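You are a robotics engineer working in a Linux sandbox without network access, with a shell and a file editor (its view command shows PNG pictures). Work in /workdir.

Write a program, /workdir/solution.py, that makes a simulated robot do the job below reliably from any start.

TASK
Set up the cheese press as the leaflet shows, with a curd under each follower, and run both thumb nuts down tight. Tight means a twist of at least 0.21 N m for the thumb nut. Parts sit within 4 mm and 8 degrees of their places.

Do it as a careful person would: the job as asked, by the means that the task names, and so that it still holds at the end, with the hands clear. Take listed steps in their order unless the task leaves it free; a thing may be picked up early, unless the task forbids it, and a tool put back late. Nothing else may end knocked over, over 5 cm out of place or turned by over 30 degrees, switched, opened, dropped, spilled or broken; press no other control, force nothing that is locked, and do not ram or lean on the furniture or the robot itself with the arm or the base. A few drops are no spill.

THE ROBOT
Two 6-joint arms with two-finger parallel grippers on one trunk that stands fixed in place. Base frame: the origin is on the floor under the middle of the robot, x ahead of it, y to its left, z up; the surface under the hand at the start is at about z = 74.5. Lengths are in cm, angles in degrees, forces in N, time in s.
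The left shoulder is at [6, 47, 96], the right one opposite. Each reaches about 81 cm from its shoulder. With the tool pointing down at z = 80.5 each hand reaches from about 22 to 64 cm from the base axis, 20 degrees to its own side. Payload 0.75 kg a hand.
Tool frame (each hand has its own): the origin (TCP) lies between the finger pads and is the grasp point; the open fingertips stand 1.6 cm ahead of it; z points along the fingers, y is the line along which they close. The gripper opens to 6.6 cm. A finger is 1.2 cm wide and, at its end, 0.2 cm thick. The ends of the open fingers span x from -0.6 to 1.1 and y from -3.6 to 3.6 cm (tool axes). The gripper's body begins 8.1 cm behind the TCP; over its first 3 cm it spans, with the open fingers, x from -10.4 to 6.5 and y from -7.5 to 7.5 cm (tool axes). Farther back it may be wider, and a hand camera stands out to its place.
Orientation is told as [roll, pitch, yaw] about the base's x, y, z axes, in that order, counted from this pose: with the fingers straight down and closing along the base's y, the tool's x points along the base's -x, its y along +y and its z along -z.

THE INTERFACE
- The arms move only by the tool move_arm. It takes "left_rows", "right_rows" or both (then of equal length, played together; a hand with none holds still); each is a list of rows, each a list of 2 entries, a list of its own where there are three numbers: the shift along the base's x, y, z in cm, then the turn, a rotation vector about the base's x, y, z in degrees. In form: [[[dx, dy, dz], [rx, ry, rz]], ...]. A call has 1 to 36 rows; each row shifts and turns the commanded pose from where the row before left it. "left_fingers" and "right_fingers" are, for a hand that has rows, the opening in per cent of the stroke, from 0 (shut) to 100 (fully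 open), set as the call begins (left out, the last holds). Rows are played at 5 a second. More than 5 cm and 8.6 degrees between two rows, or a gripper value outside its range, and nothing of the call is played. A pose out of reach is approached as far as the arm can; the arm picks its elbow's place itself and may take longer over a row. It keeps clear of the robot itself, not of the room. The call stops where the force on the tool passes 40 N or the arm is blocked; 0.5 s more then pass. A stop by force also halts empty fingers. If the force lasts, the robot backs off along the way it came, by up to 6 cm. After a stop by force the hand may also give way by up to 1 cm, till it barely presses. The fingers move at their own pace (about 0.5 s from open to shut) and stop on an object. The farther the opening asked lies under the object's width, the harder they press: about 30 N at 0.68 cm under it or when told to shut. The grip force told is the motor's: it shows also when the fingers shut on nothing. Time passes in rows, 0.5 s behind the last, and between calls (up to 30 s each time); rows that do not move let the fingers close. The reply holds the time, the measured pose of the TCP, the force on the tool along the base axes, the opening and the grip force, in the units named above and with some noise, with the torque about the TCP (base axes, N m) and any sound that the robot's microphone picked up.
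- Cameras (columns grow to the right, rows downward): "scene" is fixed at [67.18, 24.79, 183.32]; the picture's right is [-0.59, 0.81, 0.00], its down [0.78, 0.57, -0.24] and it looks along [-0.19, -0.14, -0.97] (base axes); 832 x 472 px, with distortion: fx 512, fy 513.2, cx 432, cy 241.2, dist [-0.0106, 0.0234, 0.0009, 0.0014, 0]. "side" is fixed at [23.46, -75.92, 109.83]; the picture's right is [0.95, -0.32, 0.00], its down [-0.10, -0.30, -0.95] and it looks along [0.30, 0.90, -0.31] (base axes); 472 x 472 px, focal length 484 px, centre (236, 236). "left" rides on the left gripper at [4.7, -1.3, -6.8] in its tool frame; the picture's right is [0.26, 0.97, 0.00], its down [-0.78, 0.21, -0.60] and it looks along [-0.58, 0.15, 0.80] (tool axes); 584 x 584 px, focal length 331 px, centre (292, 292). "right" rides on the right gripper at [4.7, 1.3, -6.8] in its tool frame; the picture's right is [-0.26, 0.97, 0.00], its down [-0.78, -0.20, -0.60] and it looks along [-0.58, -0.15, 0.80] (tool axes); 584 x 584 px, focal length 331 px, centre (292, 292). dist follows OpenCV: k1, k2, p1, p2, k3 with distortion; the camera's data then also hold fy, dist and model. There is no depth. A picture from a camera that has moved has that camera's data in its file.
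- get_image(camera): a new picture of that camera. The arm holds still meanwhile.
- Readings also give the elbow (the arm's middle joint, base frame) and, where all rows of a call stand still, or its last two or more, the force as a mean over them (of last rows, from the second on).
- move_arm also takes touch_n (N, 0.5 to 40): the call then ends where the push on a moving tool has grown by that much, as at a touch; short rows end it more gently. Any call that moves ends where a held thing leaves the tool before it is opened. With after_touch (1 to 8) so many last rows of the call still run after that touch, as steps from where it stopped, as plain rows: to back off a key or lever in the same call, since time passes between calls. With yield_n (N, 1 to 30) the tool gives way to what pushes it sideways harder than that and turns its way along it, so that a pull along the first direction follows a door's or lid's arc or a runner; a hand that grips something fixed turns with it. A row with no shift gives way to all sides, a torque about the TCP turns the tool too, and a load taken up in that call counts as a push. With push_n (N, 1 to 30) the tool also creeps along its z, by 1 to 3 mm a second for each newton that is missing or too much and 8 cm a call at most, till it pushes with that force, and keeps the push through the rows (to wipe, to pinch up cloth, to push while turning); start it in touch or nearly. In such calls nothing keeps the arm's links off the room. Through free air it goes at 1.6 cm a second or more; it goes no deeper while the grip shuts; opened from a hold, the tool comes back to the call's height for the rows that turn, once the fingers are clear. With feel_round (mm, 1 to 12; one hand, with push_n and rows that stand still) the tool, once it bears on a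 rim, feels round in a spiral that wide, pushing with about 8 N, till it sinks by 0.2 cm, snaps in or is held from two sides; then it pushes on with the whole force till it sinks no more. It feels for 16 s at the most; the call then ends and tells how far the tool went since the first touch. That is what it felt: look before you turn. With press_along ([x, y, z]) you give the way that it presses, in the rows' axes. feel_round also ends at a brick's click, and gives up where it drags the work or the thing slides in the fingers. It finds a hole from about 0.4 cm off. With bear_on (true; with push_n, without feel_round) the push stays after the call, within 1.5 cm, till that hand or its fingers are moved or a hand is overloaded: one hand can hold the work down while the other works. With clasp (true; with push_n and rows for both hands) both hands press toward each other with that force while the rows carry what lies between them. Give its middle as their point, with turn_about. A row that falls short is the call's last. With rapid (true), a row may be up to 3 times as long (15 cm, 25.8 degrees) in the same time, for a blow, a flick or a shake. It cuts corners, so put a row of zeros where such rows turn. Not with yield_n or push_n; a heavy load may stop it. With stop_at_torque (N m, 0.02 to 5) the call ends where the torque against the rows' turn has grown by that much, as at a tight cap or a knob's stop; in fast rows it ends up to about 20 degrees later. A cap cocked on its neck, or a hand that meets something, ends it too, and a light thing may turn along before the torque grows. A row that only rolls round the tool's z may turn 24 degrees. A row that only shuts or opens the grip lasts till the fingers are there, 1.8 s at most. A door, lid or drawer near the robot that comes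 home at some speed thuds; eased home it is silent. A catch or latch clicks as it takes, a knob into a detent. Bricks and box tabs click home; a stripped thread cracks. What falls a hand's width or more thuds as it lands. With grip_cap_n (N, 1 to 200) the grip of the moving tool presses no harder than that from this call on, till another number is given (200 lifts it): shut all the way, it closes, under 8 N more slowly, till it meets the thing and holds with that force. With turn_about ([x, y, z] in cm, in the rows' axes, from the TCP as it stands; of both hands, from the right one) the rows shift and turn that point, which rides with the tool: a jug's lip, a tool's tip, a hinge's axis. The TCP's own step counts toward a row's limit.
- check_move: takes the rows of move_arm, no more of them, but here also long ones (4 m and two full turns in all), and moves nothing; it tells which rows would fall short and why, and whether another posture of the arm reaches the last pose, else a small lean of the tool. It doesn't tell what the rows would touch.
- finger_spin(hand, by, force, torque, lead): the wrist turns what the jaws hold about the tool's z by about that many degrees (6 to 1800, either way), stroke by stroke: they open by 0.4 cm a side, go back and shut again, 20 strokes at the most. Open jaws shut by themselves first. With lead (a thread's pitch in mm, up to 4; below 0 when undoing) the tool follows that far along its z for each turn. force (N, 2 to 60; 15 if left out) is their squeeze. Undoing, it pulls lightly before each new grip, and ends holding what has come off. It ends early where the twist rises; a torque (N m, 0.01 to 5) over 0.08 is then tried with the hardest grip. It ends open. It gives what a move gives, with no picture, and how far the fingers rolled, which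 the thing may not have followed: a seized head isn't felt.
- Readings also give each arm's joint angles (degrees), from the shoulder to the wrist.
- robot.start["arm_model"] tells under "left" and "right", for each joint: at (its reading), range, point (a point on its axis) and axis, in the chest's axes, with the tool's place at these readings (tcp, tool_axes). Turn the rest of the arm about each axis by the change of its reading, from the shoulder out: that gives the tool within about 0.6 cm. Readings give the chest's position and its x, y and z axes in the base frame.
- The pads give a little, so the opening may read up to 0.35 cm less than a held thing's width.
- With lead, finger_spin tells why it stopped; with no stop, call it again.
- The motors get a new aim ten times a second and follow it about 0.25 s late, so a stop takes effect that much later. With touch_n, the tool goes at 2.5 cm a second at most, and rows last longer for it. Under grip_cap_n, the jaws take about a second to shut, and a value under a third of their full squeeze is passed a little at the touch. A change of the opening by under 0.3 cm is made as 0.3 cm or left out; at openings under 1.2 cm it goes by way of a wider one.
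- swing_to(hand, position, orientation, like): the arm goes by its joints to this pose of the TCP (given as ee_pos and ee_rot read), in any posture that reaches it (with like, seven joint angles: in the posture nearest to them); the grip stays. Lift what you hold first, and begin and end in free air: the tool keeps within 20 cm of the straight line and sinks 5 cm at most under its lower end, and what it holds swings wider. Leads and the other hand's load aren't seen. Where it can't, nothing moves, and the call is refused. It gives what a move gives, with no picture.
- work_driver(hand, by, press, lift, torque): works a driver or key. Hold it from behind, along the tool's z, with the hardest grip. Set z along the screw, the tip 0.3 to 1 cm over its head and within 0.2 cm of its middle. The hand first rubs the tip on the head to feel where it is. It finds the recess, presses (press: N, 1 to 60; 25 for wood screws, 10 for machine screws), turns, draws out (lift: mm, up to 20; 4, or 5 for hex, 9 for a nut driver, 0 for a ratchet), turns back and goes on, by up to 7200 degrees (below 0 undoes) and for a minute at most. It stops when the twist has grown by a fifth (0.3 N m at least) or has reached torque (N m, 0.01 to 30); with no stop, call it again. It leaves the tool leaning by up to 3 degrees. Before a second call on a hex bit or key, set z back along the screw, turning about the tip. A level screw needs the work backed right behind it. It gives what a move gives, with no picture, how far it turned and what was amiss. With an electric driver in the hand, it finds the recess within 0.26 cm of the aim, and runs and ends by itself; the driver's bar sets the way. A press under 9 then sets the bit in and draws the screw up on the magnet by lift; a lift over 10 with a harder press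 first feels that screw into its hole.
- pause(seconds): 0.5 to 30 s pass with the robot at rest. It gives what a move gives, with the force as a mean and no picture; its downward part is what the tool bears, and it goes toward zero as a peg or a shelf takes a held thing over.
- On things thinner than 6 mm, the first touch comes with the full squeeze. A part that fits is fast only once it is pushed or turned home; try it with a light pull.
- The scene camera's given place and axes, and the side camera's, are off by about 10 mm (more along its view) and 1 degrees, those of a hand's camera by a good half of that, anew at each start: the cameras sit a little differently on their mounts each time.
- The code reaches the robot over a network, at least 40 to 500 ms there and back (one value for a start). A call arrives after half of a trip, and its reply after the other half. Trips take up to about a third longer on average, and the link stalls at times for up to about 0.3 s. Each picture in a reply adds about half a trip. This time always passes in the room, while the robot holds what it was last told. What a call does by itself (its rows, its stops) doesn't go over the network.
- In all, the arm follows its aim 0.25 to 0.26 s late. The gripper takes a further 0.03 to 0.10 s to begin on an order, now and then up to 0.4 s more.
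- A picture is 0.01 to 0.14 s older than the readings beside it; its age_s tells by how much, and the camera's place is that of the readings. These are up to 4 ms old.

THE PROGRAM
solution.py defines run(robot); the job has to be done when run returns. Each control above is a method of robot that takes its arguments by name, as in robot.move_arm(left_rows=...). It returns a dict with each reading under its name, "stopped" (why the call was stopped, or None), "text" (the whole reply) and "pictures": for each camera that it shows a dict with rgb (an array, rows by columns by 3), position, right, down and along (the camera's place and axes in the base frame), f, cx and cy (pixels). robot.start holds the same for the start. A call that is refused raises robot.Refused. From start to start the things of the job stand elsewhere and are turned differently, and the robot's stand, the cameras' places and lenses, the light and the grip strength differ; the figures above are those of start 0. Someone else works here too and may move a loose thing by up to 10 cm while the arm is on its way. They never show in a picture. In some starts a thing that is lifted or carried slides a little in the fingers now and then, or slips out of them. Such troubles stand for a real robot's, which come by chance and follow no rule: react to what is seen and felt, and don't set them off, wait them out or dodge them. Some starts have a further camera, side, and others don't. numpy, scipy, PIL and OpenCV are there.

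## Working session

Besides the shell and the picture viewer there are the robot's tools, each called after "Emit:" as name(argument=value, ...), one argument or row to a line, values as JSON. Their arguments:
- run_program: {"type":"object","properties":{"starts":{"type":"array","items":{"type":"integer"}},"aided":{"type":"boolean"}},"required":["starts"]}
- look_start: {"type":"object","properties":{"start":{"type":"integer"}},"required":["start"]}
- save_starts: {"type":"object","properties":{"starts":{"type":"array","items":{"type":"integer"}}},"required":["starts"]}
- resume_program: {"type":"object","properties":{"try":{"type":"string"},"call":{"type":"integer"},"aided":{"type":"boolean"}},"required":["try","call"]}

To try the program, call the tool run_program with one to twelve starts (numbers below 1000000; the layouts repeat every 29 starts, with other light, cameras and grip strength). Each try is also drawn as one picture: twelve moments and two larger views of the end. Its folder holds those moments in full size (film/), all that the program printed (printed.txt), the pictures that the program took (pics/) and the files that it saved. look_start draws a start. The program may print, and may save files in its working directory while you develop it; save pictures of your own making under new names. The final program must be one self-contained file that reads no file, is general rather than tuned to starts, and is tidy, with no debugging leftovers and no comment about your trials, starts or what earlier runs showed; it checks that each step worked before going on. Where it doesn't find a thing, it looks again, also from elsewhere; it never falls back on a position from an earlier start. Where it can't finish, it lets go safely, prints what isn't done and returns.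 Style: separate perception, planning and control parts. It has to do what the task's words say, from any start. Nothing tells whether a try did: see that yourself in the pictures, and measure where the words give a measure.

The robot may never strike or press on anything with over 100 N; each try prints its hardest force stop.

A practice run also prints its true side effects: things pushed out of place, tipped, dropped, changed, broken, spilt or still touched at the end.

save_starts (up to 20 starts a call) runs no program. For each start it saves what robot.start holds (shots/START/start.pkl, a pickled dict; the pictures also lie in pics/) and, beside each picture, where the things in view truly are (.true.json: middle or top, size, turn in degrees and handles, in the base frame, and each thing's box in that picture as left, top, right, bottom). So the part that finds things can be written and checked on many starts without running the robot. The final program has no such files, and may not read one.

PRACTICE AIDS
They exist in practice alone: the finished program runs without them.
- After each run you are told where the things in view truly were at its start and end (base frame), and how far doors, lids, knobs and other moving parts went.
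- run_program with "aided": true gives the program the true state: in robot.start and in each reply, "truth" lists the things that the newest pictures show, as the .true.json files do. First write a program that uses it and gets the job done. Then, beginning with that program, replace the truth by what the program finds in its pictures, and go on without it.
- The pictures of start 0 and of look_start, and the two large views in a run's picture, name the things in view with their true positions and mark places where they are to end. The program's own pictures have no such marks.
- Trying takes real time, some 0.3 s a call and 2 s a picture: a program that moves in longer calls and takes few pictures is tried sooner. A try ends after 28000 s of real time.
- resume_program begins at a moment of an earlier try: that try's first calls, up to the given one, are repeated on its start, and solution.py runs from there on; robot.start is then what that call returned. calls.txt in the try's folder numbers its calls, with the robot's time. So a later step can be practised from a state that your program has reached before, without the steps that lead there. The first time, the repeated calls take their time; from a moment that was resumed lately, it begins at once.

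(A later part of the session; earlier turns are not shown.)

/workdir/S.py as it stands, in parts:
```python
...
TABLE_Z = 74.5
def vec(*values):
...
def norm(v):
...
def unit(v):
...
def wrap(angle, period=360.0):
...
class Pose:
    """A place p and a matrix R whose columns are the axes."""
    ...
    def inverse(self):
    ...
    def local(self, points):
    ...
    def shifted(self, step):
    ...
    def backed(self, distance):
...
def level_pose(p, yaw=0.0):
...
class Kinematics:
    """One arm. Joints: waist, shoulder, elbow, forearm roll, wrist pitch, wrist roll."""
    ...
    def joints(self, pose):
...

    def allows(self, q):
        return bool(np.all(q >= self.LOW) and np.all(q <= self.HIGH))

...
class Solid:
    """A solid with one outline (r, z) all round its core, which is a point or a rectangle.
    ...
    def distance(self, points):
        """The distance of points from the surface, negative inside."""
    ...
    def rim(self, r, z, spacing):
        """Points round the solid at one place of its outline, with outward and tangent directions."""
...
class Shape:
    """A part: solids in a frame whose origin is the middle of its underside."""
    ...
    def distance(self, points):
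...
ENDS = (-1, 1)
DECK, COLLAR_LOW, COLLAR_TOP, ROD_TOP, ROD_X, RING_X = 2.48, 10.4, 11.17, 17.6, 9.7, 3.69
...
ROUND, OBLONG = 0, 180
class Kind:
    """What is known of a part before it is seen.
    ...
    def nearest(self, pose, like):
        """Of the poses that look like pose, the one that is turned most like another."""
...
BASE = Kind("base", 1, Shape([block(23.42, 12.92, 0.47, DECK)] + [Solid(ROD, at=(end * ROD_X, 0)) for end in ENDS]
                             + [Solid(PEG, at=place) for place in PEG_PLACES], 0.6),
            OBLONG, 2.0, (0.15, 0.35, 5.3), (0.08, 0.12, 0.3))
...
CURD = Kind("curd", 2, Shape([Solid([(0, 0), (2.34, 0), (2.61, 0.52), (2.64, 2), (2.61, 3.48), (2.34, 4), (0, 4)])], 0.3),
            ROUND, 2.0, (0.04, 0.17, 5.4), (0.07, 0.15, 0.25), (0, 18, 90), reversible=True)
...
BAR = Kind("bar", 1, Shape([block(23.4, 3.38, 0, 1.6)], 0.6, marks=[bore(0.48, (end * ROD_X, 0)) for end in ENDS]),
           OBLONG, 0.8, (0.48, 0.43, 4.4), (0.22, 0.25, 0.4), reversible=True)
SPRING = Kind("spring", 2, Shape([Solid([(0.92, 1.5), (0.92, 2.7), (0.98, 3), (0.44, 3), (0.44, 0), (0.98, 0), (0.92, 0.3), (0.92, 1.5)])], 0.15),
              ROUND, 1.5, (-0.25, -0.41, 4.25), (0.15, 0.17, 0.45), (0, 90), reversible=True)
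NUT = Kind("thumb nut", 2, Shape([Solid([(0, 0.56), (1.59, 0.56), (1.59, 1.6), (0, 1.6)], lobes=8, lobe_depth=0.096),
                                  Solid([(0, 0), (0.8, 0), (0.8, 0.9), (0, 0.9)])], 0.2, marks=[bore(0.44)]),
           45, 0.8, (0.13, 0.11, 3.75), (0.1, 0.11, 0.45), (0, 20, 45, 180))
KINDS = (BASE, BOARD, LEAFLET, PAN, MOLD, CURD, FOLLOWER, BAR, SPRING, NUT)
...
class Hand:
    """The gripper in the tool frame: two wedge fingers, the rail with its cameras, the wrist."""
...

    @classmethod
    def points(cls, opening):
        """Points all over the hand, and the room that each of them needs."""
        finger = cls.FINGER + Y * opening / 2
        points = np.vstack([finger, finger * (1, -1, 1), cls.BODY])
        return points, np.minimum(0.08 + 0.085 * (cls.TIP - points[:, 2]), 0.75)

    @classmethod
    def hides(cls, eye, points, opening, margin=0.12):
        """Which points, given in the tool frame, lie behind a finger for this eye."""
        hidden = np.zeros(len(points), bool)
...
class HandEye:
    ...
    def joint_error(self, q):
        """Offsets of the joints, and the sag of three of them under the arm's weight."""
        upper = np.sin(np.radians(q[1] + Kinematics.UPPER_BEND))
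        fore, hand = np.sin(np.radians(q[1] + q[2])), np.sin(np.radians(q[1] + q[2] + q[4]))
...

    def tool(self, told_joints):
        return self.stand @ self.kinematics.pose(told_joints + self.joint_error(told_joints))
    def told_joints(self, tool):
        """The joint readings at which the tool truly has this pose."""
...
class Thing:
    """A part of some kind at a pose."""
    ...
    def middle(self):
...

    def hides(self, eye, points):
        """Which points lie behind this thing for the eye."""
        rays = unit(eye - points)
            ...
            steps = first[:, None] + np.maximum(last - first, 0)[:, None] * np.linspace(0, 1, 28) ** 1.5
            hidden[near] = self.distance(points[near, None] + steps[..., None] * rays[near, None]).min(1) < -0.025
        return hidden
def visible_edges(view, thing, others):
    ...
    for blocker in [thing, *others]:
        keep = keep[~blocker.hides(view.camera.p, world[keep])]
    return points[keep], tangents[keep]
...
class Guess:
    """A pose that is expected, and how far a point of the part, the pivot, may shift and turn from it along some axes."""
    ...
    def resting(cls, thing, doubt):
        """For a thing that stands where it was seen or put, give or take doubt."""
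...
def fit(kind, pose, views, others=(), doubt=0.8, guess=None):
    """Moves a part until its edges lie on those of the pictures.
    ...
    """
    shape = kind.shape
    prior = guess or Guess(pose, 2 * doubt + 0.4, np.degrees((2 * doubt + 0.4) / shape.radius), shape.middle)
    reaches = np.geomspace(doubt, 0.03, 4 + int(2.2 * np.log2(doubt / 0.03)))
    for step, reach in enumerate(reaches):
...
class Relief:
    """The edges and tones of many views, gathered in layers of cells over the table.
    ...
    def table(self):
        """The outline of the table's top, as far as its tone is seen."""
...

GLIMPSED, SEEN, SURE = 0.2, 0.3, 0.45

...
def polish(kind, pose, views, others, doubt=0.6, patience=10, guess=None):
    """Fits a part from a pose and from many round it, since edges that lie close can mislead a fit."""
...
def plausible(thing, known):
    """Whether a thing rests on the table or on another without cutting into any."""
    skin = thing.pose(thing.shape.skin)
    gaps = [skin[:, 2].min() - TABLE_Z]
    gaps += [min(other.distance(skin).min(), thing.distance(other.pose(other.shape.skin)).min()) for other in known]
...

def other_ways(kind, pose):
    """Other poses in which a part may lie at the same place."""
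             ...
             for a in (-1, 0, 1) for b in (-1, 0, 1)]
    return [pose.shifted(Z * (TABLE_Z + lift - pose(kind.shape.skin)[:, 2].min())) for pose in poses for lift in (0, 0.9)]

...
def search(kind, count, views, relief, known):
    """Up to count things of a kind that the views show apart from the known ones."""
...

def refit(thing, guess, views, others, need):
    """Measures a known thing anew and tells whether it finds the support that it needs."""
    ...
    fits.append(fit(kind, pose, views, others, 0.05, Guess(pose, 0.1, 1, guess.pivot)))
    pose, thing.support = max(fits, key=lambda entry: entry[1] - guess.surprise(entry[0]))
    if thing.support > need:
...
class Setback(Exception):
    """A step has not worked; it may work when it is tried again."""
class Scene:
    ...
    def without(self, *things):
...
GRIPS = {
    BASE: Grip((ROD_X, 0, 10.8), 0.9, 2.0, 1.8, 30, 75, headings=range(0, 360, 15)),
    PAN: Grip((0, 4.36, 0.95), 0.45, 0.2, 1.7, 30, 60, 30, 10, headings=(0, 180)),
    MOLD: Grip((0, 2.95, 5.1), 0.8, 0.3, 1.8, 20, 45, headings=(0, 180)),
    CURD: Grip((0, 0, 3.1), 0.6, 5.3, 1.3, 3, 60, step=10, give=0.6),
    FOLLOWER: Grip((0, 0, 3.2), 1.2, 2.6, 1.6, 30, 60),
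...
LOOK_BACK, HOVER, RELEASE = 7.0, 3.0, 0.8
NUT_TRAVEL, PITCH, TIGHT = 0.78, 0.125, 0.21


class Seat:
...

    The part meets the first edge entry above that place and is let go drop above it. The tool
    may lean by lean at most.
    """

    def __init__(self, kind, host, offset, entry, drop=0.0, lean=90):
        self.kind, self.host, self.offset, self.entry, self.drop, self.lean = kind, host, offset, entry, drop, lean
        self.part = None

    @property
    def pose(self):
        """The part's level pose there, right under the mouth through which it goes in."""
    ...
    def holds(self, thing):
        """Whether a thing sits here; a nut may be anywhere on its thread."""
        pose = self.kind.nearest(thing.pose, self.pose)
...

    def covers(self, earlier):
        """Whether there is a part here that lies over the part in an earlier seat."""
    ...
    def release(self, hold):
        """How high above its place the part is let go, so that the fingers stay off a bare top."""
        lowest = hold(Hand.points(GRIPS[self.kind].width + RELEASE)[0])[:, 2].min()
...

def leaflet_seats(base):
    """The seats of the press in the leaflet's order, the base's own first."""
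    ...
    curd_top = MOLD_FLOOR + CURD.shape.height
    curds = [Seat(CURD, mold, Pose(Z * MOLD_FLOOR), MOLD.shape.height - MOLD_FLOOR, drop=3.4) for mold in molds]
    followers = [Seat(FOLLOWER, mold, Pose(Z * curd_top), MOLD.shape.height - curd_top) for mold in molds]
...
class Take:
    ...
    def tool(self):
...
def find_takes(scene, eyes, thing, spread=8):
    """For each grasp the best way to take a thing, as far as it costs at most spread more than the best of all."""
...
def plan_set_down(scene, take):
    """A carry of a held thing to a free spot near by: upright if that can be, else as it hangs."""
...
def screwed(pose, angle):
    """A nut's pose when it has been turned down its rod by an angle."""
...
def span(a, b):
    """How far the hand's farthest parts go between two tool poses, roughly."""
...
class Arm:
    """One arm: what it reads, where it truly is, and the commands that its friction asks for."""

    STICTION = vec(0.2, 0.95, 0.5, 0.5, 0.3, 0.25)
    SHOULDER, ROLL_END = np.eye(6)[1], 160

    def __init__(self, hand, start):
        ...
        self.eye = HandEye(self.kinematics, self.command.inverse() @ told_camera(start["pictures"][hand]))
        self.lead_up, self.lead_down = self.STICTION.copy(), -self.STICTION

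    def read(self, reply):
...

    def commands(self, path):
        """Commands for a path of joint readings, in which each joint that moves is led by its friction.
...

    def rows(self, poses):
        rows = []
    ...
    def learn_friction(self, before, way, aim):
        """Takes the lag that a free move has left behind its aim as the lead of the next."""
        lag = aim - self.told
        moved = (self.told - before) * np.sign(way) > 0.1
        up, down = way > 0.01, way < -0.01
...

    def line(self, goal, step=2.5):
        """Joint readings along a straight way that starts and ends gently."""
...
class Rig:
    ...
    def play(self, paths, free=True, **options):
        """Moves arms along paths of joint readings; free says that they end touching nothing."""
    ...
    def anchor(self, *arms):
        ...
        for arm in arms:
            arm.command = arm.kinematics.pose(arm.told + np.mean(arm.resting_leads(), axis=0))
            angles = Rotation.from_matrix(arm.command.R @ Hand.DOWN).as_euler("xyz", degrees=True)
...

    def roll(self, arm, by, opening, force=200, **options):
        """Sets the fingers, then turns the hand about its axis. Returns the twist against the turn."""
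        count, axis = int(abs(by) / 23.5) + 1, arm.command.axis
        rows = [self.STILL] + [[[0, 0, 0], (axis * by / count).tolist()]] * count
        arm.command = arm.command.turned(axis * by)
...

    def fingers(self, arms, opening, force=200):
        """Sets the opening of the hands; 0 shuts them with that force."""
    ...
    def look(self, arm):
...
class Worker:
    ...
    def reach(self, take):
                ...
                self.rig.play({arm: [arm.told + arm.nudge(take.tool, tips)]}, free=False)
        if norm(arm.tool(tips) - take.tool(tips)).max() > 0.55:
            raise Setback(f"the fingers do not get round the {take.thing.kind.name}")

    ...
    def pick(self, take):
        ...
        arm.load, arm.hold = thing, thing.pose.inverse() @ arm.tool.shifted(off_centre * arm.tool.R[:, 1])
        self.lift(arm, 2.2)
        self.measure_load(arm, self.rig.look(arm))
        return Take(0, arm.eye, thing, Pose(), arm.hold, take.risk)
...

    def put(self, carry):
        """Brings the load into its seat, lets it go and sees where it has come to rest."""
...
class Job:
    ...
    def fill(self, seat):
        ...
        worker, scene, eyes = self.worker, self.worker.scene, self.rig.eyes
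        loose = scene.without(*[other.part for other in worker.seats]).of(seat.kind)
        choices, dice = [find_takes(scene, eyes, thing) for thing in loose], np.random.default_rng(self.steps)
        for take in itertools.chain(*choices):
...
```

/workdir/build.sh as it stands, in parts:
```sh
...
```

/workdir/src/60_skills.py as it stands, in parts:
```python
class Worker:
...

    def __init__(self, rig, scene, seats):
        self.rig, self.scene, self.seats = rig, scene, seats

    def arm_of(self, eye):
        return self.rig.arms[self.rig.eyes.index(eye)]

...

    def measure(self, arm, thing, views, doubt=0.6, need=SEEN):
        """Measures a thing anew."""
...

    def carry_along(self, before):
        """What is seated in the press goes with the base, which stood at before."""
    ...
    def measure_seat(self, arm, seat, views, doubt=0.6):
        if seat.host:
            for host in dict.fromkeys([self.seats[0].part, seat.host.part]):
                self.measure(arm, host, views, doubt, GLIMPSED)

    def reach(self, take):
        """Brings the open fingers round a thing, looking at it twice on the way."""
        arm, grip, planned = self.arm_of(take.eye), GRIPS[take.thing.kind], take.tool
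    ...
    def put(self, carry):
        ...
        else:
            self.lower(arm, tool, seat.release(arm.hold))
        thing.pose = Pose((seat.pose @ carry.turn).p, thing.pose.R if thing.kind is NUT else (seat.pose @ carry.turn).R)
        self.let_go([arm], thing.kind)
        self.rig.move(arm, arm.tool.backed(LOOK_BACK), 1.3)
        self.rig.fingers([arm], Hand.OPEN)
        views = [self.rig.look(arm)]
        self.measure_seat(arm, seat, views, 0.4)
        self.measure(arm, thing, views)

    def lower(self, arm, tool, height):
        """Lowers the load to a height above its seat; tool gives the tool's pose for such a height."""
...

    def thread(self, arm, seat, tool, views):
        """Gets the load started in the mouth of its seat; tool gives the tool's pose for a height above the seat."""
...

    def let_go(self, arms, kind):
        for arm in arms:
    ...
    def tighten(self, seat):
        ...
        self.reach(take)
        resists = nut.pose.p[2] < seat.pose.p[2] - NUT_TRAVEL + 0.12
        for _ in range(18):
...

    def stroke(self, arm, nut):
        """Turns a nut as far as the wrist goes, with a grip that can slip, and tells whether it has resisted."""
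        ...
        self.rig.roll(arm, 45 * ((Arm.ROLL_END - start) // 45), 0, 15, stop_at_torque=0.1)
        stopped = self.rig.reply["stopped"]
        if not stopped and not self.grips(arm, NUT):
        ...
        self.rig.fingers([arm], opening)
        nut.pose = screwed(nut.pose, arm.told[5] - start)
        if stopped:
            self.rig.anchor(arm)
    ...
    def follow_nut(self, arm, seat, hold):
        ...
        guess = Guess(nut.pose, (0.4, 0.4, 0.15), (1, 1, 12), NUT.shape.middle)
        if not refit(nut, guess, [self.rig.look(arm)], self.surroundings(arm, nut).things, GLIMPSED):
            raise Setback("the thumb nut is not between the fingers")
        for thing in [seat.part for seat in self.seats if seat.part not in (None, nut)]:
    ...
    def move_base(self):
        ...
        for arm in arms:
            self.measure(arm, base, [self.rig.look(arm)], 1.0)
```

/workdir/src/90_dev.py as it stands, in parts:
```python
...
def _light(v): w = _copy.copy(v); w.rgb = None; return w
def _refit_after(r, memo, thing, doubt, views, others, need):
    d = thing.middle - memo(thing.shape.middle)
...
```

View /workdir/v/a.png

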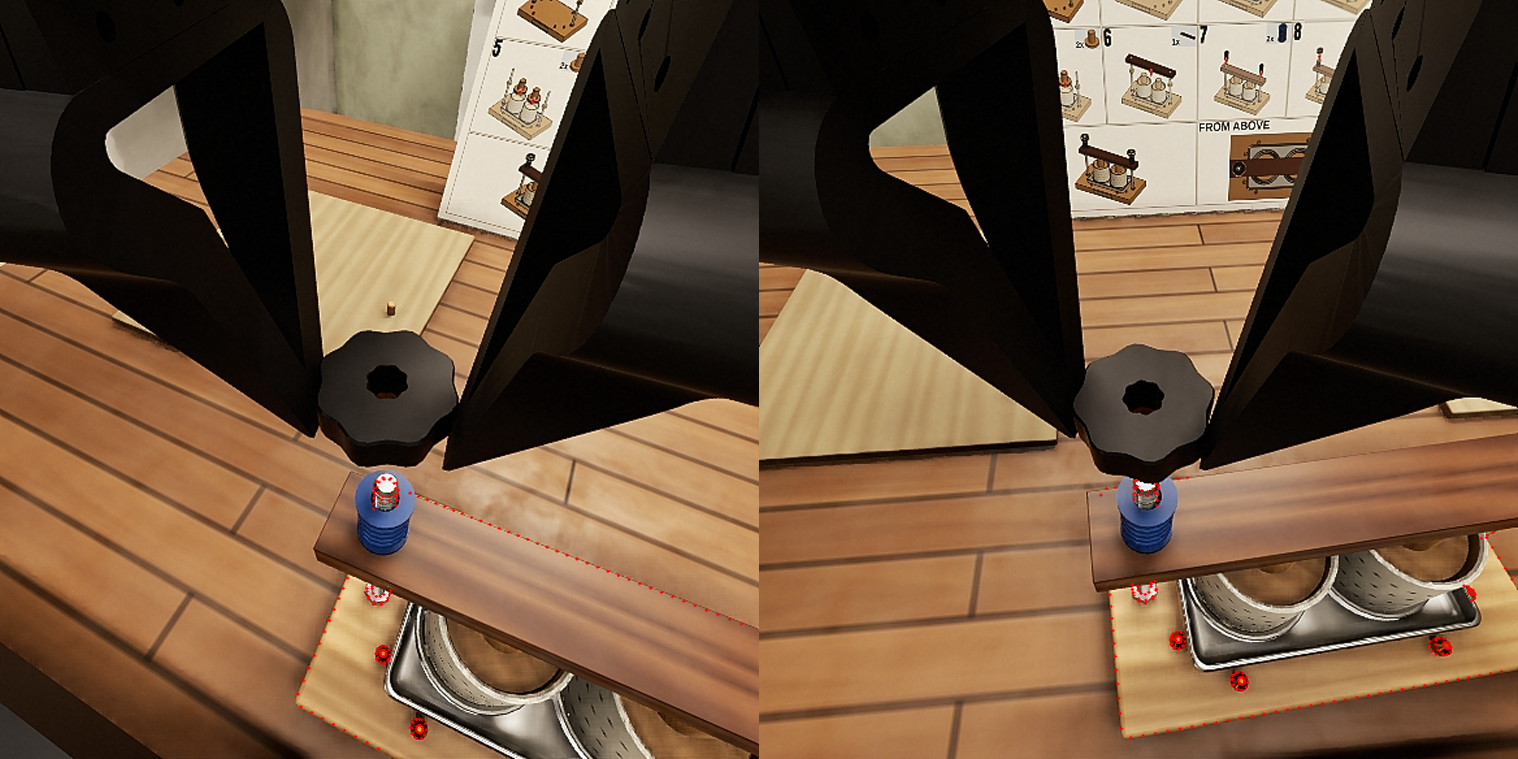

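```bash
cd /workdir; export OMP_NUM_THREADS=1; cat exp/ed.py; PYTHONPATH=exp python - <<'E'
from ed import *
sub('25','''    def hides(self, eye, points):
        """Which points lie behind this thing for the eye."""''','''    def hides(self, eye, points, flare=0.0):
        """Which points lie behind this thing for the eye, or within an angle, flare (radians), of its outline."""''')
sub('25','''            hidden[near] = self.distance(points[near, None] + steps[..., None] * rays[near, None]).min(1) < -0.025''',
'''            gaps = self.distance(points[near, None] + steps[..., None] * rays[near, None])
            hidden[near] = np.any(gaps < flare * np.minimum(steps, 9) - 0.025, axis=1)''')
sub('25','''keep[~blocker.hides(view.camera.p, world[keep])]''','''keep[~blocker.hides(view.camera.p, world[keep], 0.03 * (blocker is not thing))]''')
E
./build.sh dev; cat > exp/t6.py <<'E'
from sv import *
import re
TIP=Kind('tip',2,Shape([Solid([(0,-3),(0.38,-3),(0.38,-0.1),(0.29,0),(0,0)])],.06),ROUND)
TIP.shape.middle=0*Z
for d in sorted(glob.glob('/workdir/runs/027*')):
    F=fits(d); L=open(d+'/dev.txt').read().splitlines()
    for i,(kind,p0,p1,V,others,doubt,_) in enumerate(F):
        if kind is BASE and len(V)==2 and F[i-1][0] in (NUT,SPRING) and len(F[i-2][3])==1:
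            k=next(n for n,l in enumerate(L) if 'fit#%d '%i in l); pl=next(l for l in L[k:] if 'rows 4 free False' in l)
            z=float(re.search(r'at \[([^]]*)\]',pl).group(1).split()[2])
            V=get(d,i,F)[3]; load=F[i-1]; hold=load[2].inverse()@V[-1].tool
            b=Thing(BASE,F[i-2][1]); refit(b,Guess.resting(b,.6),V[:1],F[i-2][4],0); refit(b,Guess.resting(b,.3),V,others,0)
            c,c1=[min((p([e*ROD_X,0,ROD_TOP]) for e in ENDS),key=lambda c:norm(c-V[-1].tool.p)) for p in (b.pose,p1)]
            under=z-hold.p[2]
            line='%s %3d %-6s sunk old %5.2f new %5.2f tip moved %s z %.2f'%(d[-6:],i,load[0].name[:6],c1[2]-under,c[2]-under,c-c1,c[2])
            for W,sh in ((V[:1],(.08,.08,.12)),):
                p,s=polish(TIP,Pose(c),W,F[i-2][4],.3,3,Guess(Pose(c),sh,.1,0*Z))
                line+=' | %s sunk %.2f s%.2f'%(p.p-c,p.p[2]-under,s)
            print(line)
E
python exp/t6.py
```

```text
def sub(f,a,b,n=1):
    import glob
    f=glob.glob('/workdir/src/%s*'%f)[0] if '/' not in f else f
    s=open(f).read(); assert a in s,(f,a); open(f,'w').write(s.replace(a,b,n))
def between(f,a,b,new):
    import glob
    f=glob.glob('/workdir/src/%s*'%f)[0] if '/' not in f else f
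    s=open(f).read(); i=s.index(a); j=s.index(b,i) if b else len(s); open(f,'w').write(s[:i]+new+s[j:])
2159 solution.py
start1  98 spring sunk old  0.39 new  0.38 tip moved [ 0.01  0.01 -0.01] z 91.90 | [-0.01 -0.01  0.  ] sunk 0.38 s0.32
start1 107 spring sunk old  0.88 new  0.89 tip moved [-0.    0.01  0.01] z 91.98 | [ 0.01  0.   -0.02] sunk 0.88 s0.56
start1 116 thumb  sunk old  0.31 new  0.30 tip moved [ 0.   -0.01 -0.01] z 91.94 | [0.02 0.04 0.04] sunk 0.34 s0.58
start1 129 thumb  sunk old  0.37 new  0.35 tip moved [ 0.02  0.01 -0.02] z 92.08 | [-0.01  0.02 -0.01] sunk 0.34 s0.74
start3 124 spring sunk old -0.05 new -0.04 tip moved [-0.    0.    0.01] z 91.85 | [ 0.01 -0.01  0.01] sunk -0.02 s0.35
start3 139 spring sunk old  0.53 new  0.53 tip moved [ 0.  0. -0.] z 91.80 | [-0.01 -0.02  0.  ] sunk 0.53 s0.65
start3 148 thumb  sunk old  0.34 new  0.34 tip moved [-0. -0.  0.] z 91.86 | [0. 0. 0.] sunk 0.34 s0.00
start3 161 thumb  sunk old  0.17 new  0.12 tip moved [ 0.15  0.04 -0.05] z 91.79 | [ 0.01 -0.02 -0.  ] sunk 0.12 s0.75
start3 181 thumb  sunk old  0.32 new  0.31 tip moved [-0. -0. -0.] z 92.00 | [-0.   -0.01  0.01] sunk 0.32 s0.71
start4 130 spring sunk old  0.14 new  0.14 tip moved [ 0.  0. -0.] z 91.69 | [ 0.   -0.    0.02] sunk 0.16 s0.48
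start4 141 spring sunk old  0.72 new  0.72 tip moved [ 0.01 -0.   -0.  ] z 91.87 | [-0.06  0.03 -0.01] sunk 0.71 s0.91
start4 150 thumb  sunk old  0.20 new  0.18 tip moved [-0.01  0.   -0.02] z 91.71 | [0.04 0.05 0.04] sunk 0.23 s0.53
start4 163 thumb  sunk old  0.31 new  0.26 tip moved [ 0.02  0.06 -0.04] z 91.80 | [-0.   -0.01  0.01] sunk 0.27 s0.74
start6 134 spring sunk old  0.32 new  0.32 tip moved [ 0. -0.  0.] z 92.06 | [0.   0.01 0.01] sunk 0.33 s0.48
start6 145 spring sunk old  0.94 new  0.95 tip moved [-0.  0.  0.] z 92.09 | [-0.01  0.01 -0.  ] sunk 0.94 s0.65
start6 154 thumb  sunk old  0.34 new  0.33 tip moved [-0.    0.01 -0.  ] z 92.04 | [ 0.03 -0.01  0.  ] sunk 0.34 s0.70
start6 167 thumb  sunk old  0.32 new  0.35 tip moved [-0.   -0.    0.03] z 92.05 | [ 0.02 -0.04 -0.  ] sunk 0.35 s0.83
```

```bash
cd /workdir; export OMP_NUM_THREADS=1; for s in 1 2 3 4 5 6; do echo "== $s"; grep -B1 "PUT off" runs/027_start$s/dev.txt | grep -v "^--" | paste - - | sed -E 's/ +/ /g' | awk '{printf "%s\n",$0}' | sed -E 's/moved.*PUT//' | cut -c1-80 | tr '\n' ';' ; echo; done
```

```text
== 1
 fit#14 whey pan n1 sup 0.71  off [-0.04 -0.02 0.04] tilt 0.1; fit#25 mold n1 sup 0.65  off [ 0.09 -0.06 0.16] tilt 0.3; fit#34 mold n1 sup 0.60  off [ 0.15 -0.01 0.07] tilt 0.2; fit#46 curd n1 sup 0.67  off [0.01 0.13 0.01] tilt 0.3; fit#58 curd n1 sup 0.65  off [-0.07 0.06 -0.01] tilt 0.3; fit#70 follower n1 sup 0.59  off [ 0.08 0.01 -0.1 ] tilt 0.3; fit#82 follower n1 sup 0.67  off [ 0.1 0.03 -0.02] tilt 0.4; fit#91 bar n1 sup 0.64  off [ 0.11 -0.1 0.08] tilt 0.5; fit#100 spring n1 sup 0.60  off [-0.05 -0.12 0.08] tilt 0.2; fit#109 spring n1 sup 0.70  off [ 0.02 -0.12 0.26] tilt 0.5; fit#118 thumb nut n1 sup 0.73  off [ 0.07 -0.02 0.07] tilt 2.2; fit#122 thumb nut n1 sup 0.73  off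 [ 0.11 -0.04 -0.02] tilt 0.4; fit#131 thumb nut n1 sup 0.59  off [ 0.05 -0.04 -0. ] tilt 2.1;
== 2
 fit#31 whey pan n1 sup 0.70  off [ 0.11 0.09 -0. ] tilt 0.2; fit#40 mold n1 sup 0.58  off [-0.01 0.02 0.07] tilt 0.4; fit#49 mold n1 sup 0.63  off [ 0.03 -0.05 0.12] tilt 0.2; fit#61 curd n1 sup 0.79  off [-0.61 0.74 0.49] tilt 9.6; fit#87 curd n1 sup 0.40  off [-0.22 -0.16 0.03] tilt 0.2;
== 3
 fit#9 whey pan n1 sup 0.81  off [ 0.14 -0.11 -0.14] tilt 0.4; fit#22 whey pan n1 sup 0.76  off [-0.05 -0.06 0.08] tilt 0.1; fit#33 mold n1 sup 0.76  off [ 0.2 -0.04 0.21] tilt 0.0; fit#42 mold n1 sup 0.78  off [ 0.03 -0.08 0.16] tilt 0.3; fit#54 curd n1 sup 0.65  off [0.16 0.1 0.03] tilt 0.3; fit#66 curd n1 sup 0.70  off [ 0.04 -0.21 0.02] tilt 1.3; fit#78 follower n1 sup 0.66  off [ 0.01 0.01 -0.17] tilt 0.4; fit#90 follower n1 sup 0.60  off [ 0.02 -0.07 -0.01] tilt 0.2; fit#117 bar n1 sup 0.66  off [ 0.08 -0.08 0.13] tilt 0.3; fit#132 spring n1 sup 0.70  off [-0.1 -0.19 0.08] tilt 0.5; fit#141 spring n1 sup 0.80  off [ 0.01 -0.06 -0.01] tilt 0.4; fit#150 thumb nut n1 sup 0.63  off [-0.01 0.05 0.07] tilt 0.8; fit#154 thumb nut n1 sup 0.48  off [ 0.03 -0.12 -0.07] tilt 0.3; fit#170 thumb nut n1 sup 0.74  off [ 0.04 0.27 -0.03] tilt 1.2; fit#183 thumb nut n1 sup 0.78  off [-0.01 -0.1 0.02] tilt 2.7;
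== 4
 fit#48 whey pan n1 sup 0.84  off [0.04 0.02 0.06] tilt 0.5; fit#57 mold n1 sup 0.74  off [0.02 0.06 0.13] tilt 0.3; fit#66 mold n1 sup 0.71  off [0.09 0.07 0.09] tilt 0.3; fit#78 curd n1 sup 0.63  off [ 0.01 -0.02 0.01] tilt 0.2; fit#90 curd n1 sup 0.73  off [-0.05 0.01 0.03] tilt 0.4; fit#102 follower n1 sup 0.64  off [-0.04 0.1 -0.09] tilt 0.1; fit#114 follower n1 sup 0.67  off [-0.12 0.08 -0.08] tilt 0.5; fit#123 bar n1 sup 0.70  off [ 0.1 -0.12 0.07] tilt 0.2; fit#134 spring n1 sup 0.74  off [-0.1 -0.04 0.07] tilt 0.5; fit#143 spring n1 sup 0.76  off [ 0.15 -0.06 0.06] tilt 0.4; fit#152 thumb nut n1 sup 0.76  off [ 0.13 -0.04 0.04] tilt 0.8; fit#156 thumb nut n1 sup 0.70  off [ 0.3 0.48 -0.24] tilt 2.4; fit#165 thumb nut n1 sup 0.74  off [-0. 0.03 -0.02] tilt 2.8;
== 5
 fit#14 whey pan n1 sup 0.79  off [ 0.08 -0.04 -0.03] tilt 0.9; fit#23 mold n1 sup 0.62  off [ 0.14 -0.08 0.09] tilt 0.5; fit#32 mold n1 sup 0.66  off [ 0.15 -0.02 0.11] tilt 0.4; fit#44 curd n1 sup 0.72  off [ 0. -0.06 -0.02] tilt 0.3; fit#56 curd n1 sup 0.65  off [-0.06 0.15 -0.01] tilt 0.2; fit#68 follower n1 sup 0.61  off [ 0.03 -0.04 -0.17] tilt 0.2; fit#80 follower n1 sup 0.65  off [ 0.13 0.12 -0.11] tilt 0.4;
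== 6
 fit#23 whey pan n1 sup 0.58  off [ 0.58 -0.17 0.05] tilt 0.2; fit#32 whey pan n1 sup 0.77  off [-0.06 -0.09 0.08] tilt 0.1; fit#41 mold n1 sup 0.73  off [0.06 0.05 0.17] tilt 0.2; fit#50 mold n1 sup 0.72  off [ 0.02 -0.04 0.08] tilt 0.1; fit#62 curd n1 sup 0.68  off [-0.05 0.02 0.04] tilt 0.8; fit#74 curd n1 sup 0.75  off [-0.17 0.05 0. ] tilt 0.6; fit#86 follower n1 sup 0.66  off [-0.03 -0.08 0.03] tilt 0.5; fit#118 follower n1 sup 0.61  off [ 0.04 -0.11 -0.11] tilt 0.2; fit#127 bar n1 sup 0.68  off [ 0.04 -0.03 0.1 ] tilt 0.3; fit#138 spring n1 sup 0.80  off [-0.2 -0. 0.08] tilt 0.1; fit#147 spring n1 sup 0.72  off [0.02 0.11 0.05] tilt 0.2; fit#156 thumb nut n1 sup 0.79  off [ 0.05 -0.01 0.08] tilt 2.5; fit#160 thumb nut n1 sup 0.72  off [0.06 0.47 0.02] tilt 0.4; fit#169 thumb nut n1 sup 0.74  off [-0. 0.01 0.18] tilt 0.7;
```

```bash
cd /workdir; export OMP_NUM_THREADS=1; PYTHONPATH=exp python - <<'E'
from ed import *
# ---- geometry: leverage
sub('00','''    def allows(self, q):''','''    @classmethod
    def leverage(cls, q):
        """How heavily the arm's own weight bears on each joint."""
        upper, fore, hand = np.sin(np.radians((q[1] + cls.UPPER_BEND, q[1] + q[2], q[1] + q[2] + q[4])))
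        return vec(0, upper + 0.5 * fore + 0.15 * hand, fore + 0.3 * hand, 0, hand, 0)

    def allows(self, q):''')
between('20','''        upper = np.sin(np.radians(q[1] + Kinematics.UPPER_BEND))''','''    def tool(self, told_joints):''','''        shoulder, elbow, wrist = self.errors[12:]
        return self.errors[:6] + vec(0, shoulder, elbow, 0, wrist, 0) * Kinematics.leverage(q)

''')
# ---- control: leads
sub('50','''    STICTION = vec(0.2, 0.95, 0.5, 0.5, 0.3, 0.25)
''','''    FRICTION = np.array([(0.17, 0.25, 0.0, 0.2, 0.1, 0.2), (-0.12, -0.7, -0.6, -0.15, -0.15, -0.1)])
    FRICTION_BY_LOAD = np.array([(0, -0.55, 0, 0, 0, 0), (0, -1.85, 0, 0, 0, 0)])
''')
sub('50','''        self.lead_up, self.lead_down = self.STICTION.copy(), -self.STICTION
''','''        self.friction = self.FRICTION.copy()
''')
between('50','''    def commands(self, path):''','''    def rows(self, poses):''','''    def leads(self, q):
        """How far the command must be from each joint at q to turn it up, and to turn it down."""
        return self.friction + self.FRICTION_BY_LOAD * Kinematics.leverage(q)

    def resting_leads(self, q):
        """The leads between which the joints stay at q."""
        up, down = self.leads(q)
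        return (up + down) / 2 + np.outer(ENDS, np.abs(up - down) / 8)

    def commands(self, path):
        """Commands for a path of joint readings, in which each joint that moves is led by its friction.

        Returns the poses, the joint angles of the last one, and a pose in which the arm then rests.
        """
        lead = np.clip(self.kinematics.joints(self.command) - self.told, *self.resting_leads(self.told))
        poses = []
        for before, q in zip([self.told] + path, path):
            lead = np.select((q - before > 0.01, q - before < -0.01), self.leads(q), lead)
            poses.append(self.kinematics.pose(q + lead))
        return poses, q + lead, self.kinematics.pose(q + np.clip(lead, *self.resting_leads(q)))

''')
between('50','''        lag = aim - self.told
''','''    def line(self, goal, step=2.5):''','''        ways = np.outer((1, -1), way)
        errors, moved = aim - self.told - self.leads(self.told), (self.told - before) * np.sign(way) > 0.1
        self.friction += np.where(ways > 0.01, 0.5, 0.3) * np.sum(errors * (moved & (ways > 0.01)), axis=0)
        self.friction += errors * (~moved & (ways > 0.08) & (errors * way > 0))

''')
sub('50','np.mean(arm.resting_leads(), axis=0)','arm.leads(arm.told).mean(0)')
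between('50','''    def roll(self, arm, by, opening, force=200, **options):''','''        rows = [self.STILL] + [[[0, 0, 0]''','''    def roll(self, arm, by, opening, force=200, pace=23.5, **options):
        """Sets the fingers, then turns the hand about its axis, by pace in a row. Returns the twist against the turn."""
        count, axis = int(abs(by) / pace) + 1, arm.command.axis
''')
sub('50','''    def fingers(self, arms, opening, force=200):''','''    def press(self, arm, fall):
        """Lowers an arm by its shoulder alone, so that no other joint leaves its place."""
        rate = arm.tool.p[2] - arm.eye.tool(arm.told + Arm.SHOULDER).p[2]
        self.play({arm: [arm.told + share * fall / rate * Arm.SHOULDER for share in (0.25, 0.5, 0.75, 1)]}, free=False)

    def fingers(self, arms, opening, force=200):''')
# ---- perception
sub('25','''    @classmethod
    def resting(cls, thing, doubt):''','''    @classmethod
    def vague(cls, kind, pose, doubt):
        """For a part that may lie anyhow near a pose; the base at least stands flat on the table."""
        turn = np.degrees(doubt / kind.shape.radius)
        if kind is BASE:
            return cls(level_pose([*pose.p[:2], TABLE_Z], pose.yaw), (doubt, doubt, 0.25), (0.4, 0.4, turn), kind.shape.middle)
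        return cls(pose, doubt, turn, kind.shape.middle)

    @classmethod
    def resting(cls, thing, doubt):''')
sub('25','''    shape = kind.shape
    prior = guess or Guess(pose, 2 * doubt + 0.4, np.degrees((2 * doubt + 0.4) / shape.radius), shape.middle)
''','''    prior = guess or Guess.vague(kind, pose, 2 * doubt + 0.4)
''')
between('30','''def refit(thing, guess, views, others, need):''','''    pose, thing.support = max(fits, key=lambda entry: entry[1] - guess.surprise''','''def refit(thing, guess, views, others, need, fixed=False):
    """Measures a known thing anew and tells whether it finds the support that it needs.

    Unless it is fixed in the press, it is also sought in poses that the guess does not expect.
    """
    kind = thing.kind
    fits = [polish(kind, guess.pose, views, others, guess.doubt, 3, guess)]
    if not fixed:
        pose = kind.nearest(polish(kind, guess.pose, views, others, 0.7, 3)[0], guess.pose)
        fits.append(fit(kind, pose, views, others, 0.05, Guess(pose, 0.1, 1, guess.pivot)))
''')
sub('30','''    return [pose.shifted(Z * (TABLE_Z + lift - pose(kind.shape.skin)[:, 2].min())) for pose in poses for lift in (0, 0.9)]''',
'''    poses = [way.shifted(Z * (TABLE_Z + lift - way(kind.shape.skin)[:, 2].min())) for way in poses for lift in (0, 0.9)]
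    return poses + [pose.shifted(aside * pose.R[:, 1] + up * Z) for aside in (-1.5, -0.8, 0.8, 1.5) for up in (-0.8, 0, 0.8)]''')
# ---- planning
sub('40','''    The part meets the first edge entry above that place and is let go drop above it. The tool
    may lean by lean at most.
    """
''','''    The part meets the first edge entry above that place and is let go drop above it. The tool
    may lean by lean at most. run is the angle by which a nut has been turned down there.
    """
''')
sub('40','''        self.part = None

    @property
    def pose(self):''','''        self.part, self.run = None, 0.0

    @property
    def pose(self):''')
between('40','''        """Whether a thing sits here; a nut may be anywhere on its thread."""''','''    def covers(self, earlier):''','''        """Whether a thing sits here. A nut may be anywhere on its thread; a curd need not be round."""
        pose, slack = self.kind.nearest(thing.pose, self.pose), 3 if self.kind is CURD else 1
        off = self.pose.local(pose(self.kind.shape.middle)) - self.kind.shape.middle
        turn = abs(wrap(pose.yaw - self.pose.yaw)) if self.kind.period == OBLONG else 0
        height = max(off[2], -off[2] - NUT_TRAVEL * (self.kind is NUT))
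        return max(norm(off[:2]) / 0.38, height / 0.45, max(pose.tilt, turn) / 6) < slack

    def is_blocked_by(self, thing):
        """Whether a thing lies in this place or in the way into it."""
        points = thing.pose(thing.shape.skin)
        way = [Thing(self.kind, self.pose.shifted(Z * up)) for up in np.arange(0, self.entry + 0.5, 0.5)]
        return min(part.distance(points).min() for part in way) < -0.1

''')
# ---- skills
between('60','''    def __init__(self, rig, scene, seats):''','''    def arm_of(self, eye):''','''    def __init__(self, rig, scene, seats):
        self.rig, self.scene, self.seats = rig, scene, seats
        self.base_heights = {}

''')
between('60','''    def measure(self, arm, thing, views, doubt=0.6, need=SEEN):''','''    def carry_along(self, before):''','''    def measure(self, arm, thing, views, doubt=0.6, need=SEEN, fixed=False):
        """Measures a thing anew."""
        if not refit(thing, Guess.resting(thing, doubt), views, self.surroundings(arm, thing).things, need, fixed):
            raise Setback(f"the {thing.kind.name} is not where it was")

    def measure_base(self, arm, views, doubt=0.6, need=GLIMPSED):
        """Measures the base anew. Each arm has it at a slightly different height, and starts from its own."""
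        base, before = self.seats[0].part, self.seats[0].part.pose
        base.pose = Pose([*before.p[:2], self.base_heights.get(arm, before.p[2])], before.R)
        self.measure(arm, base, views, doubt, need)
        self.base_heights[arm] = base.pose.p[2]
        self.carry_along(before)

''')
between('60','''        if seat.host:
            for host in dict.fromkeys''','''    def reach(self, take):''','''        if seat.host:
            self.measure_base(arm, views, doubt)
        if seat.host and seat.host.host:
            self.measure(arm, seat.host.part, views, doubt, GLIMPSED, fixed=True)

''')
between('60','''        if seat.host:
            views = [self.rig.look(arm)]
            self.measure_load''','''        else:
            self.lower(''','''        if seat.host:
            self.thread(arm, seat, tool)
        if seat.host and thing.kind is NUT:
            seat.run = min(Arm.ROLL_END - arm.told[5], 270)
            self.rig.roll(arm, seat.run, 0)
''')
between('60','''    def thread(self, arm, seat, tool, views):''','''    def let_go(self, arms, kind):''','''    def thread(self, arm, seat, tool):
        """Gets the load started in the mouth of its seat; tool gives the tool's pose for a height above the seat."""
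        depth = min(seat.entry - seat.drop, 1.2)
        for aside in (0, 0, 0.12, -0.12):
            self.aim(arm, seat, tool, aside)
            for beyond in (0.3, 0.8, 1.4):
                self.rig.press(arm, arm.tool.p[2] - tool(seat.entry - depth).p[2] + beyond)
                if arm.tool.p[2] < tool(seat.entry - 0.7 * depth + 0.18).p[2]:
                    return
            self.lift(arm, tool(seat.entry + HOVER).p[2] - arm.tool.p[2])
        raise Setback(f"the {seat.kind.name} does not go into its place")

    def aim(self, arm, seat, tool, aside):
        """Brings the load from its hover to just above the mouth of its seat, aside along the line of sight."""
        views = []
        for height, doubt in ((HOVER, 0.6), (0.9, 0.3)):
            if span(arm.tool, tool(seat.entry + height)) > 1:
                self.rig.move(arm, tool(seat.entry + height), 1.0)
            views.append(self.rig.look(arm))
            self.measure_load(arm, views[-1])
            self.measure_seat(arm, seat, views, doubt)
        ends = ENDS if seat.kind.period == OBLONG else (0,)
        mouth = arm.hold.local([X * end * 0.82 * seat.kind.shape.radius for end in ends])
        goal = tool(seat.entry).shifted(aside * unit((arm.tool.p - views[-1].camera.p) * (1, 1, 0)))
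        above = arm.eye.tool(arm.eye.told_joints(goal) - 0.45 * Arm.SHOULDER)
        self.rig.move(arm, above, 1.0)
        self.rig.settle(arm, above, mouth, 0.05)

''')
between('60','''        resists = nut.pose.p[2] < seat.pose.p[2] - NUT_TRAVEL + 0.12''','''        self.rig.move(arm, arm.tool.backed(LOOK_BACK), 1.3)
        self.rig.fingers([arm], Hand.OPEN)
        views = [self.rig.look(arm)]
        self.measure_seat(arm, seat, views, 0.4)
        self.measure(arm, nut, views)''','''        resists = seat.run > NUT_RUN - 250
        for _ in range(24):
            twist = self.twist_home(arm, nut) if resists else 0
            if twist > TIGHT:
                break
            resists = self.stroke(arm, seat)
            self.follow_nut(arm, seat, take.hold)
''')
sub('60','''        self.measure_seat(arm, seat, views, 0.4)
        self.measure(arm, nut, views)''','''        self.measure_base(arm, views, 1.0)
        self.measure(arm, nut, views, fixed=True)''')
between('60','''    def stroke(self, arm, nut):''','''        stopped = self.rig.reply["stopped"]''','''    def stroke(self, arm, seat):
        """Turns a nut with a grip that can slip, slowly near the end of its run, and tells whether it has resisted."""
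        nut, opening = seat.part, GRIPS[NUT].opening
        most, pace = (270, 23.5) if seat.run < NUT_RUN - 550 else (135, 4)
        self.rig.roll(arm, -45 * max(0, np.ceil((arm.told[5] + most - Arm.ROLL_END) / 45)), opening)
        start = arm.told[5]
        self.rig.roll(arm, most, 0, 12, pace, stop_at_torque=0.1)
''')
sub('60','''        nut.pose = screwed(nut.pose, arm.told[5] - start)
        if stopped:''','''        nut.pose, seat.run = screwed(nut.pose, arm.told[5] - start), seat.run + arm.told[5] - start
        if stopped:''')
sub('60','''self.surroundings(arm, nut).things, GLIMPSED):
            raise Setback("the thumb nut is not between''','''self.surroundings(arm, nut).things, GLIMPSED, fixed=True):
            raise Setback("the thumb nut is not between''')
sub('60','''            self.measure(arm, base, [self.rig.look(arm)], 1.0)''','''            self.measure_base(arm, [self.rig.look(arm)], 1.0, SEEN)''')
sub('40','''NUT_TRAVEL, PITCH, TIGHT = 0.78, 0.125, 0.21
''','''NUT_TRAVEL, PITCH, TIGHT = 0.76, 0.125, 0.21
NUT_RUN = 360 * NUT_TRAVEL / PITCH
''')
# ---- job
between('70','''        loose = scene.without(*[other.part''','''        choices, dice =''','''        loose = [thing for thing in scene.things if thing.kind in GRIPS and all(thing is not other.part for other in worker.seats)]
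        in_the_way = list(filter(seat.is_blocked_by, loose))
        if any(thing.kind is not seat.kind for thing in in_the_way):
            return worker.put_aside(max(in_the_way, key=lambda thing: thing.middle[2]))
        loose = in_the_way or [thing for thing in loose if thing.kind is seat.kind]
''')
sub('60','''    def lower(self, arm, tool, height):''','''    def put_aside(self, thing):
        """Takes a thing out of the way, to a free spot."""
        takes = find_takes(self.scene, self.rig.eyes, thing)
        if not takes:
            raise Setback(f"a {thing.kind.name} lies in the way and cannot be taken")
        take = min(takes, key=lambda take: take.cost)
        self.clear_way_for(take.eye)
        self.put(plan_set_down(self.scene, self.pick(take)))

    def lower(self, arm, tool, height):''')
sub('90','def _refit_after(r, memo, thing, doubt, views, others, need):','def _refit_after(r, memo, thing, doubt, views, others, need, fixed=False):')
E
sed -n '/def reach/,/def clench/p' src/60_skills.py | head -5; grep -n "lead_up\|STICTION" src/*.py; for s in 2 3 4; do grep -B9 "SETBACK the fingers do not get" runs/027_start$s/dev.txt | grep -E "play|SETB|settle|REACH" | sed -E 's/ +/ /g' | cut -c1-140; done
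```

```text
    def reach(self, take):
        """Brings the open fingers round a thing, looking at it twice on the way."""
        arm, grip, planned = self.arm_of(take.eye), GRIPS[take.thing.kind], take.tool
        self.rig.fingers([arm], Hand.OPEN)
        self.travel(arm, take.tool.backed(LOOK_BACK))
 settle right: 1 calls, miss 0.28 -> 0.07 off [-0.05 -0.07 -0.19] rot [-0.3 -0.2 0.3]
 play [257 562s] right rows 5 free False at [ 62.17 -12.86 79.16] off [-0.16 -0.03 -0.54] F [-11.7, -5.9, 0.0]
 play [258 564s] right rows 1 free False at [ 62.15 -12.99 78.69] off [-0.18 -0.16 -1.06] F [19.6, 10.8, -3.5]
 play [259 565s] right rows 1 free False at [ 62.09 -12.97 79.09] off [-0.25 -0.12 -0.65] F [-11.2, -5.7, -2.5]
 play [260 567s] right rows 1 free False at [ 62.03 -13. 78.41] off [-0.3 -0.18 -1.33] F [7.9, 5.1, -3.2]
[260 567s] SETBACK the fingers do not get round the curd
[301 677s] REACH right bar lean 11 roll -5 p [0.11 0.09 1.88] cost 1.0 tool tilt 11
 play [305 692s] right rows 4 free True at [ 63.37 -25.06 81.8 ] off [0.23 0.11 0.69] F [-3.4, -1.2, 0.4]
 settle right: 0 calls, miss 0.10 -> 0.10 off [ 0.07 -0.03 0.27] rot [ 0.1 -0.1 0.2]
 play [309 698s] right rows 5 free False at [ 63.49 -24.68 77.87] off [ 0.08 -0.04 -0.23] F [10.6, 3.7, -0.7]
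 play [310 700s] right rows 1 free False at [ 63.28 -24.65 77.68] off [-0.14 -0.02 -0.47] F [12.8, 4.8, -2.4]
 play [311 702s] right rows 1 free False at [ 63.28 -24.67 77.7 ] off [-0.13 -0.06 -0.45] F [-10.0, -3.3, -1.7]
 play [312 704s] right rows 1 free False at [ 63.25 -24.72 77.47] off [-0.16 -0.09 -0.69] F [22.6, 8.7, -1.1]
[312 704s] SETBACK the fingers do not get round the bar
```

```bash
cd /workdir; export OMP_NUM_THREADS=1; PYTHONPATH=exp python - <<'E'
from ed import *
sub('60','''        if norm(arm.tool(tips) - take.tool(tips)).max() > 0.55:
''','''        off = take.tool.local(arm.tool(tips)) - tips
        if norm(off[:, :2]).max() > 0.5 or not -0.5 < off[:, 2].mean() < 0.9:
''')
between('40','''        """How high above its place the part is let go''','''def leaflet_seats''','''        """How high above its place the part is let go, so that the fingers stay off a bare top or a mold's rim."""
        lowest = hold(Hand.points(GRIPS[self.kind].width + RELEASE)[0])[:, 2].min()
        if self.host is None:
            return max(0, 0.2 - lowest)
        return max(0, self.entry + 0.3 - lowest) if self.kind is CURD else 0


''')
sub('40','''    The part meets the first edge entry above that place and is let go drop above it. The tool
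    may lean by lean at most. run is the angle by which a nut has been turned down there.''','''    The part meets the first edge entry above that place. The tool may lean by lean at most.
    run is the angle by which a nut has been turned down there.''')
sub('40','''    def __init__(self, kind, host, offset, entry, drop=0.0, lean=90):
        self.kind, self.host, self.offset, self.entry, self.drop, self.lean = kind, host, offset, entry, drop, lean''','''    def __init__(self, kind, host, offset, entry, lean=90):
        self.kind, self.host, self.offset, self.entry, self.lean = kind, host, offset, entry, lean''')
sub('40',', drop=3.4)',')')
sub('60','seat.entry - seat.drop, 1.2','seat.entry - seat.release(arm.hold), 1.2')
sub('25','''    def hides(self, eye, points, flare''','''    def gap(self, other):
        """How far apart two things are; negative if they cut into each other."""
        return min(a.distance(b.pose(b.shape.skin)).min() for a, b in ((self, other), (other, self)))

    def hides(self, eye, points, flare''')
between('30','''    skin = thing.pose(thing.shape.skin)
    gaps =''','''def other_ways''','''    gaps = [thing.pose(thing.shape.skin)[:, 2].min() - TABLE_Z, *map(thing.gap, known)]
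    return -0.45 < min(gaps) < (1.2 if thing.kind is BAR else 0.7)


''')
between('40','''        points = thing.pose(thing.shape.skin)
        way = [Thing''','''    def covers''','''        return any(thing.gap(Thing(self.kind, self.pose.shifted(Z * up))) < -0.1 for up in np.arange(0, self.entry + 0.5, 0.5))

''')
sub('60','''        self.lift(arm, 2.2)
        self.measure_load''','''        self.lift_clear(arm)
        self.measure_load''')
sub('60','''                self.lift(arm, 2.2)
                self.put(''','''                self.lift_clear(arm)
                self.put(''')
sub('60','''    def put(self, carry):''','''    def lift_clear(self, arm):
        """Lifts the load straight up, till it is out of whatever it stands on or in."""
        for _ in range(4):
            self.lift(arm, 2.2)
            if min(map(arm.load.gap, self.scene.without(arm.load).things)) > 0.4:
                break

    def put(self, carry):''')
sub('30','GLIMPSED, SEEN, SURE = 0.2, 0.3, 0.45','GLIMPSED, SEEN, SURE = 0.2, 0.3, 0.45')
E
./build.sh dev; nproc; cat exp/b5.py; ls runs | grep 011 | wc -l
```

```text
2226 solution.py
1
from ref import *
for s in map(int,sys.argv[1:]):
    V=load(f'runs/011_start{s}'); t0=time.time(); R=Relief(V); known=[]; ts=[]; ref=[Thing(SH[n],p) for n,p,_,_ in reference(s)]; line=''
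    for k in KINDS:
        t1=time.time(); F=search(k,k.count,V,R,known); X_=F[k.count:]; F=F[:k.count]; known+=F; line+=''.join(' (next %.2f)'%x.support for x in X_); ts.append(round(time.time()-t1,1))
        if len(F)<k.count: line+=f' MISSING {k.name}'
        for f in F:
            if k is LEAFLET: line+=' leaf %.2f %s %.0f %.0f'%(f.support,f.middle.round(0),f.pose.yaw,f.pose.tilt); continue
            r=min([r for r in ref if r.kind is k],key=lambda r:norm(r.middle-f.middle)); a=angle_between(r.pose.axis,f.pose.axis); a=min(a,180-a) if k.reversible else a
            d=norm(r.middle-f.middle); line+=' %s %.2f'%(k.name[:3],f.support)+(' [OFF %.1f cm %.0f deg tilt %.0f]'%(d,a,r.pose.tilt) if d>.2 or a>4 else '')
    print(s,line,'t %.0f'%(time.time()-t0),flush=True)
print(ts)
12
```

```bash
cd /workdir; export OMP_NUM_THREADS=1; cat > exp/b6.py <<'E'
from sv import *
import time
r=sys.argv[1]; V=survey(r,int(sys.argv[2]) if len(sys.argv)>2 else 0); T=true_things(r); t0=time.time(); R=Relief(V); known=[]
for k in KINDS:
    F=search(k,k.count,V,R,known); known+=F
    for f in F:
        c=[t for t in T if SH[t['name']] is k]
        print(k.name,f.middle.round(2),'tilt %.0f sup %.2f'%(f.pose.tilt,f.support),'off %.2f'%min(norm(Thing(k,tpose(t)).middle-f.middle) for t in c) if c else '')
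print(time.time()-t0)
E
python exp/b6.py 027_start5
```

```text
base [48.92  6.42 83.34] tilt 0 sup 0.60 off 0.29
board [52.38 34.65 74.95] tilt 0 sup 0.62 off 0.22
board [ 52.74 -23.92  75.01] tilt 0 sup 0.50 off 0.26
leaflet [71.19  8.59 78.38] tilt 60 sup 0.59 
whey pan [65.08 37.87 76.12] tilt 0 sup 0.61 off 0.30
mold [54.88 49.71 78.14] tilt 15 sup 0.63 off 0.14
mold [50.56 34.03 78.54] tilt 0 sup 0.59 off 0.25
curd [ 48.59 -13.86  77.54] tilt 0 sup 0.53 off 0.22
curd [ 53.6  -26.07  77.58] tilt 0 sup 0.47 off 0.31
follower [ 44.77 -24.7   77.71] tilt 0 sup 0.49 off 0.25
follower [ 37.42 -17.28  77.58] tilt 20 sup 0.41 off 0.31
spring [65.1  23.51 77.13] tilt 0 sup 0.80 off 0.25
spring [44.69 22.13 77.1 ] tilt 0 sup 0.79 off 0.23
thumb nut [ 55.31 -36.53  76.22] tilt 0 sup 0.68 off 0.33
thumb nut [ 37.82 -30.32  75.59] tilt 38 sup 0.48 off 0.24
56.03989291191101
```

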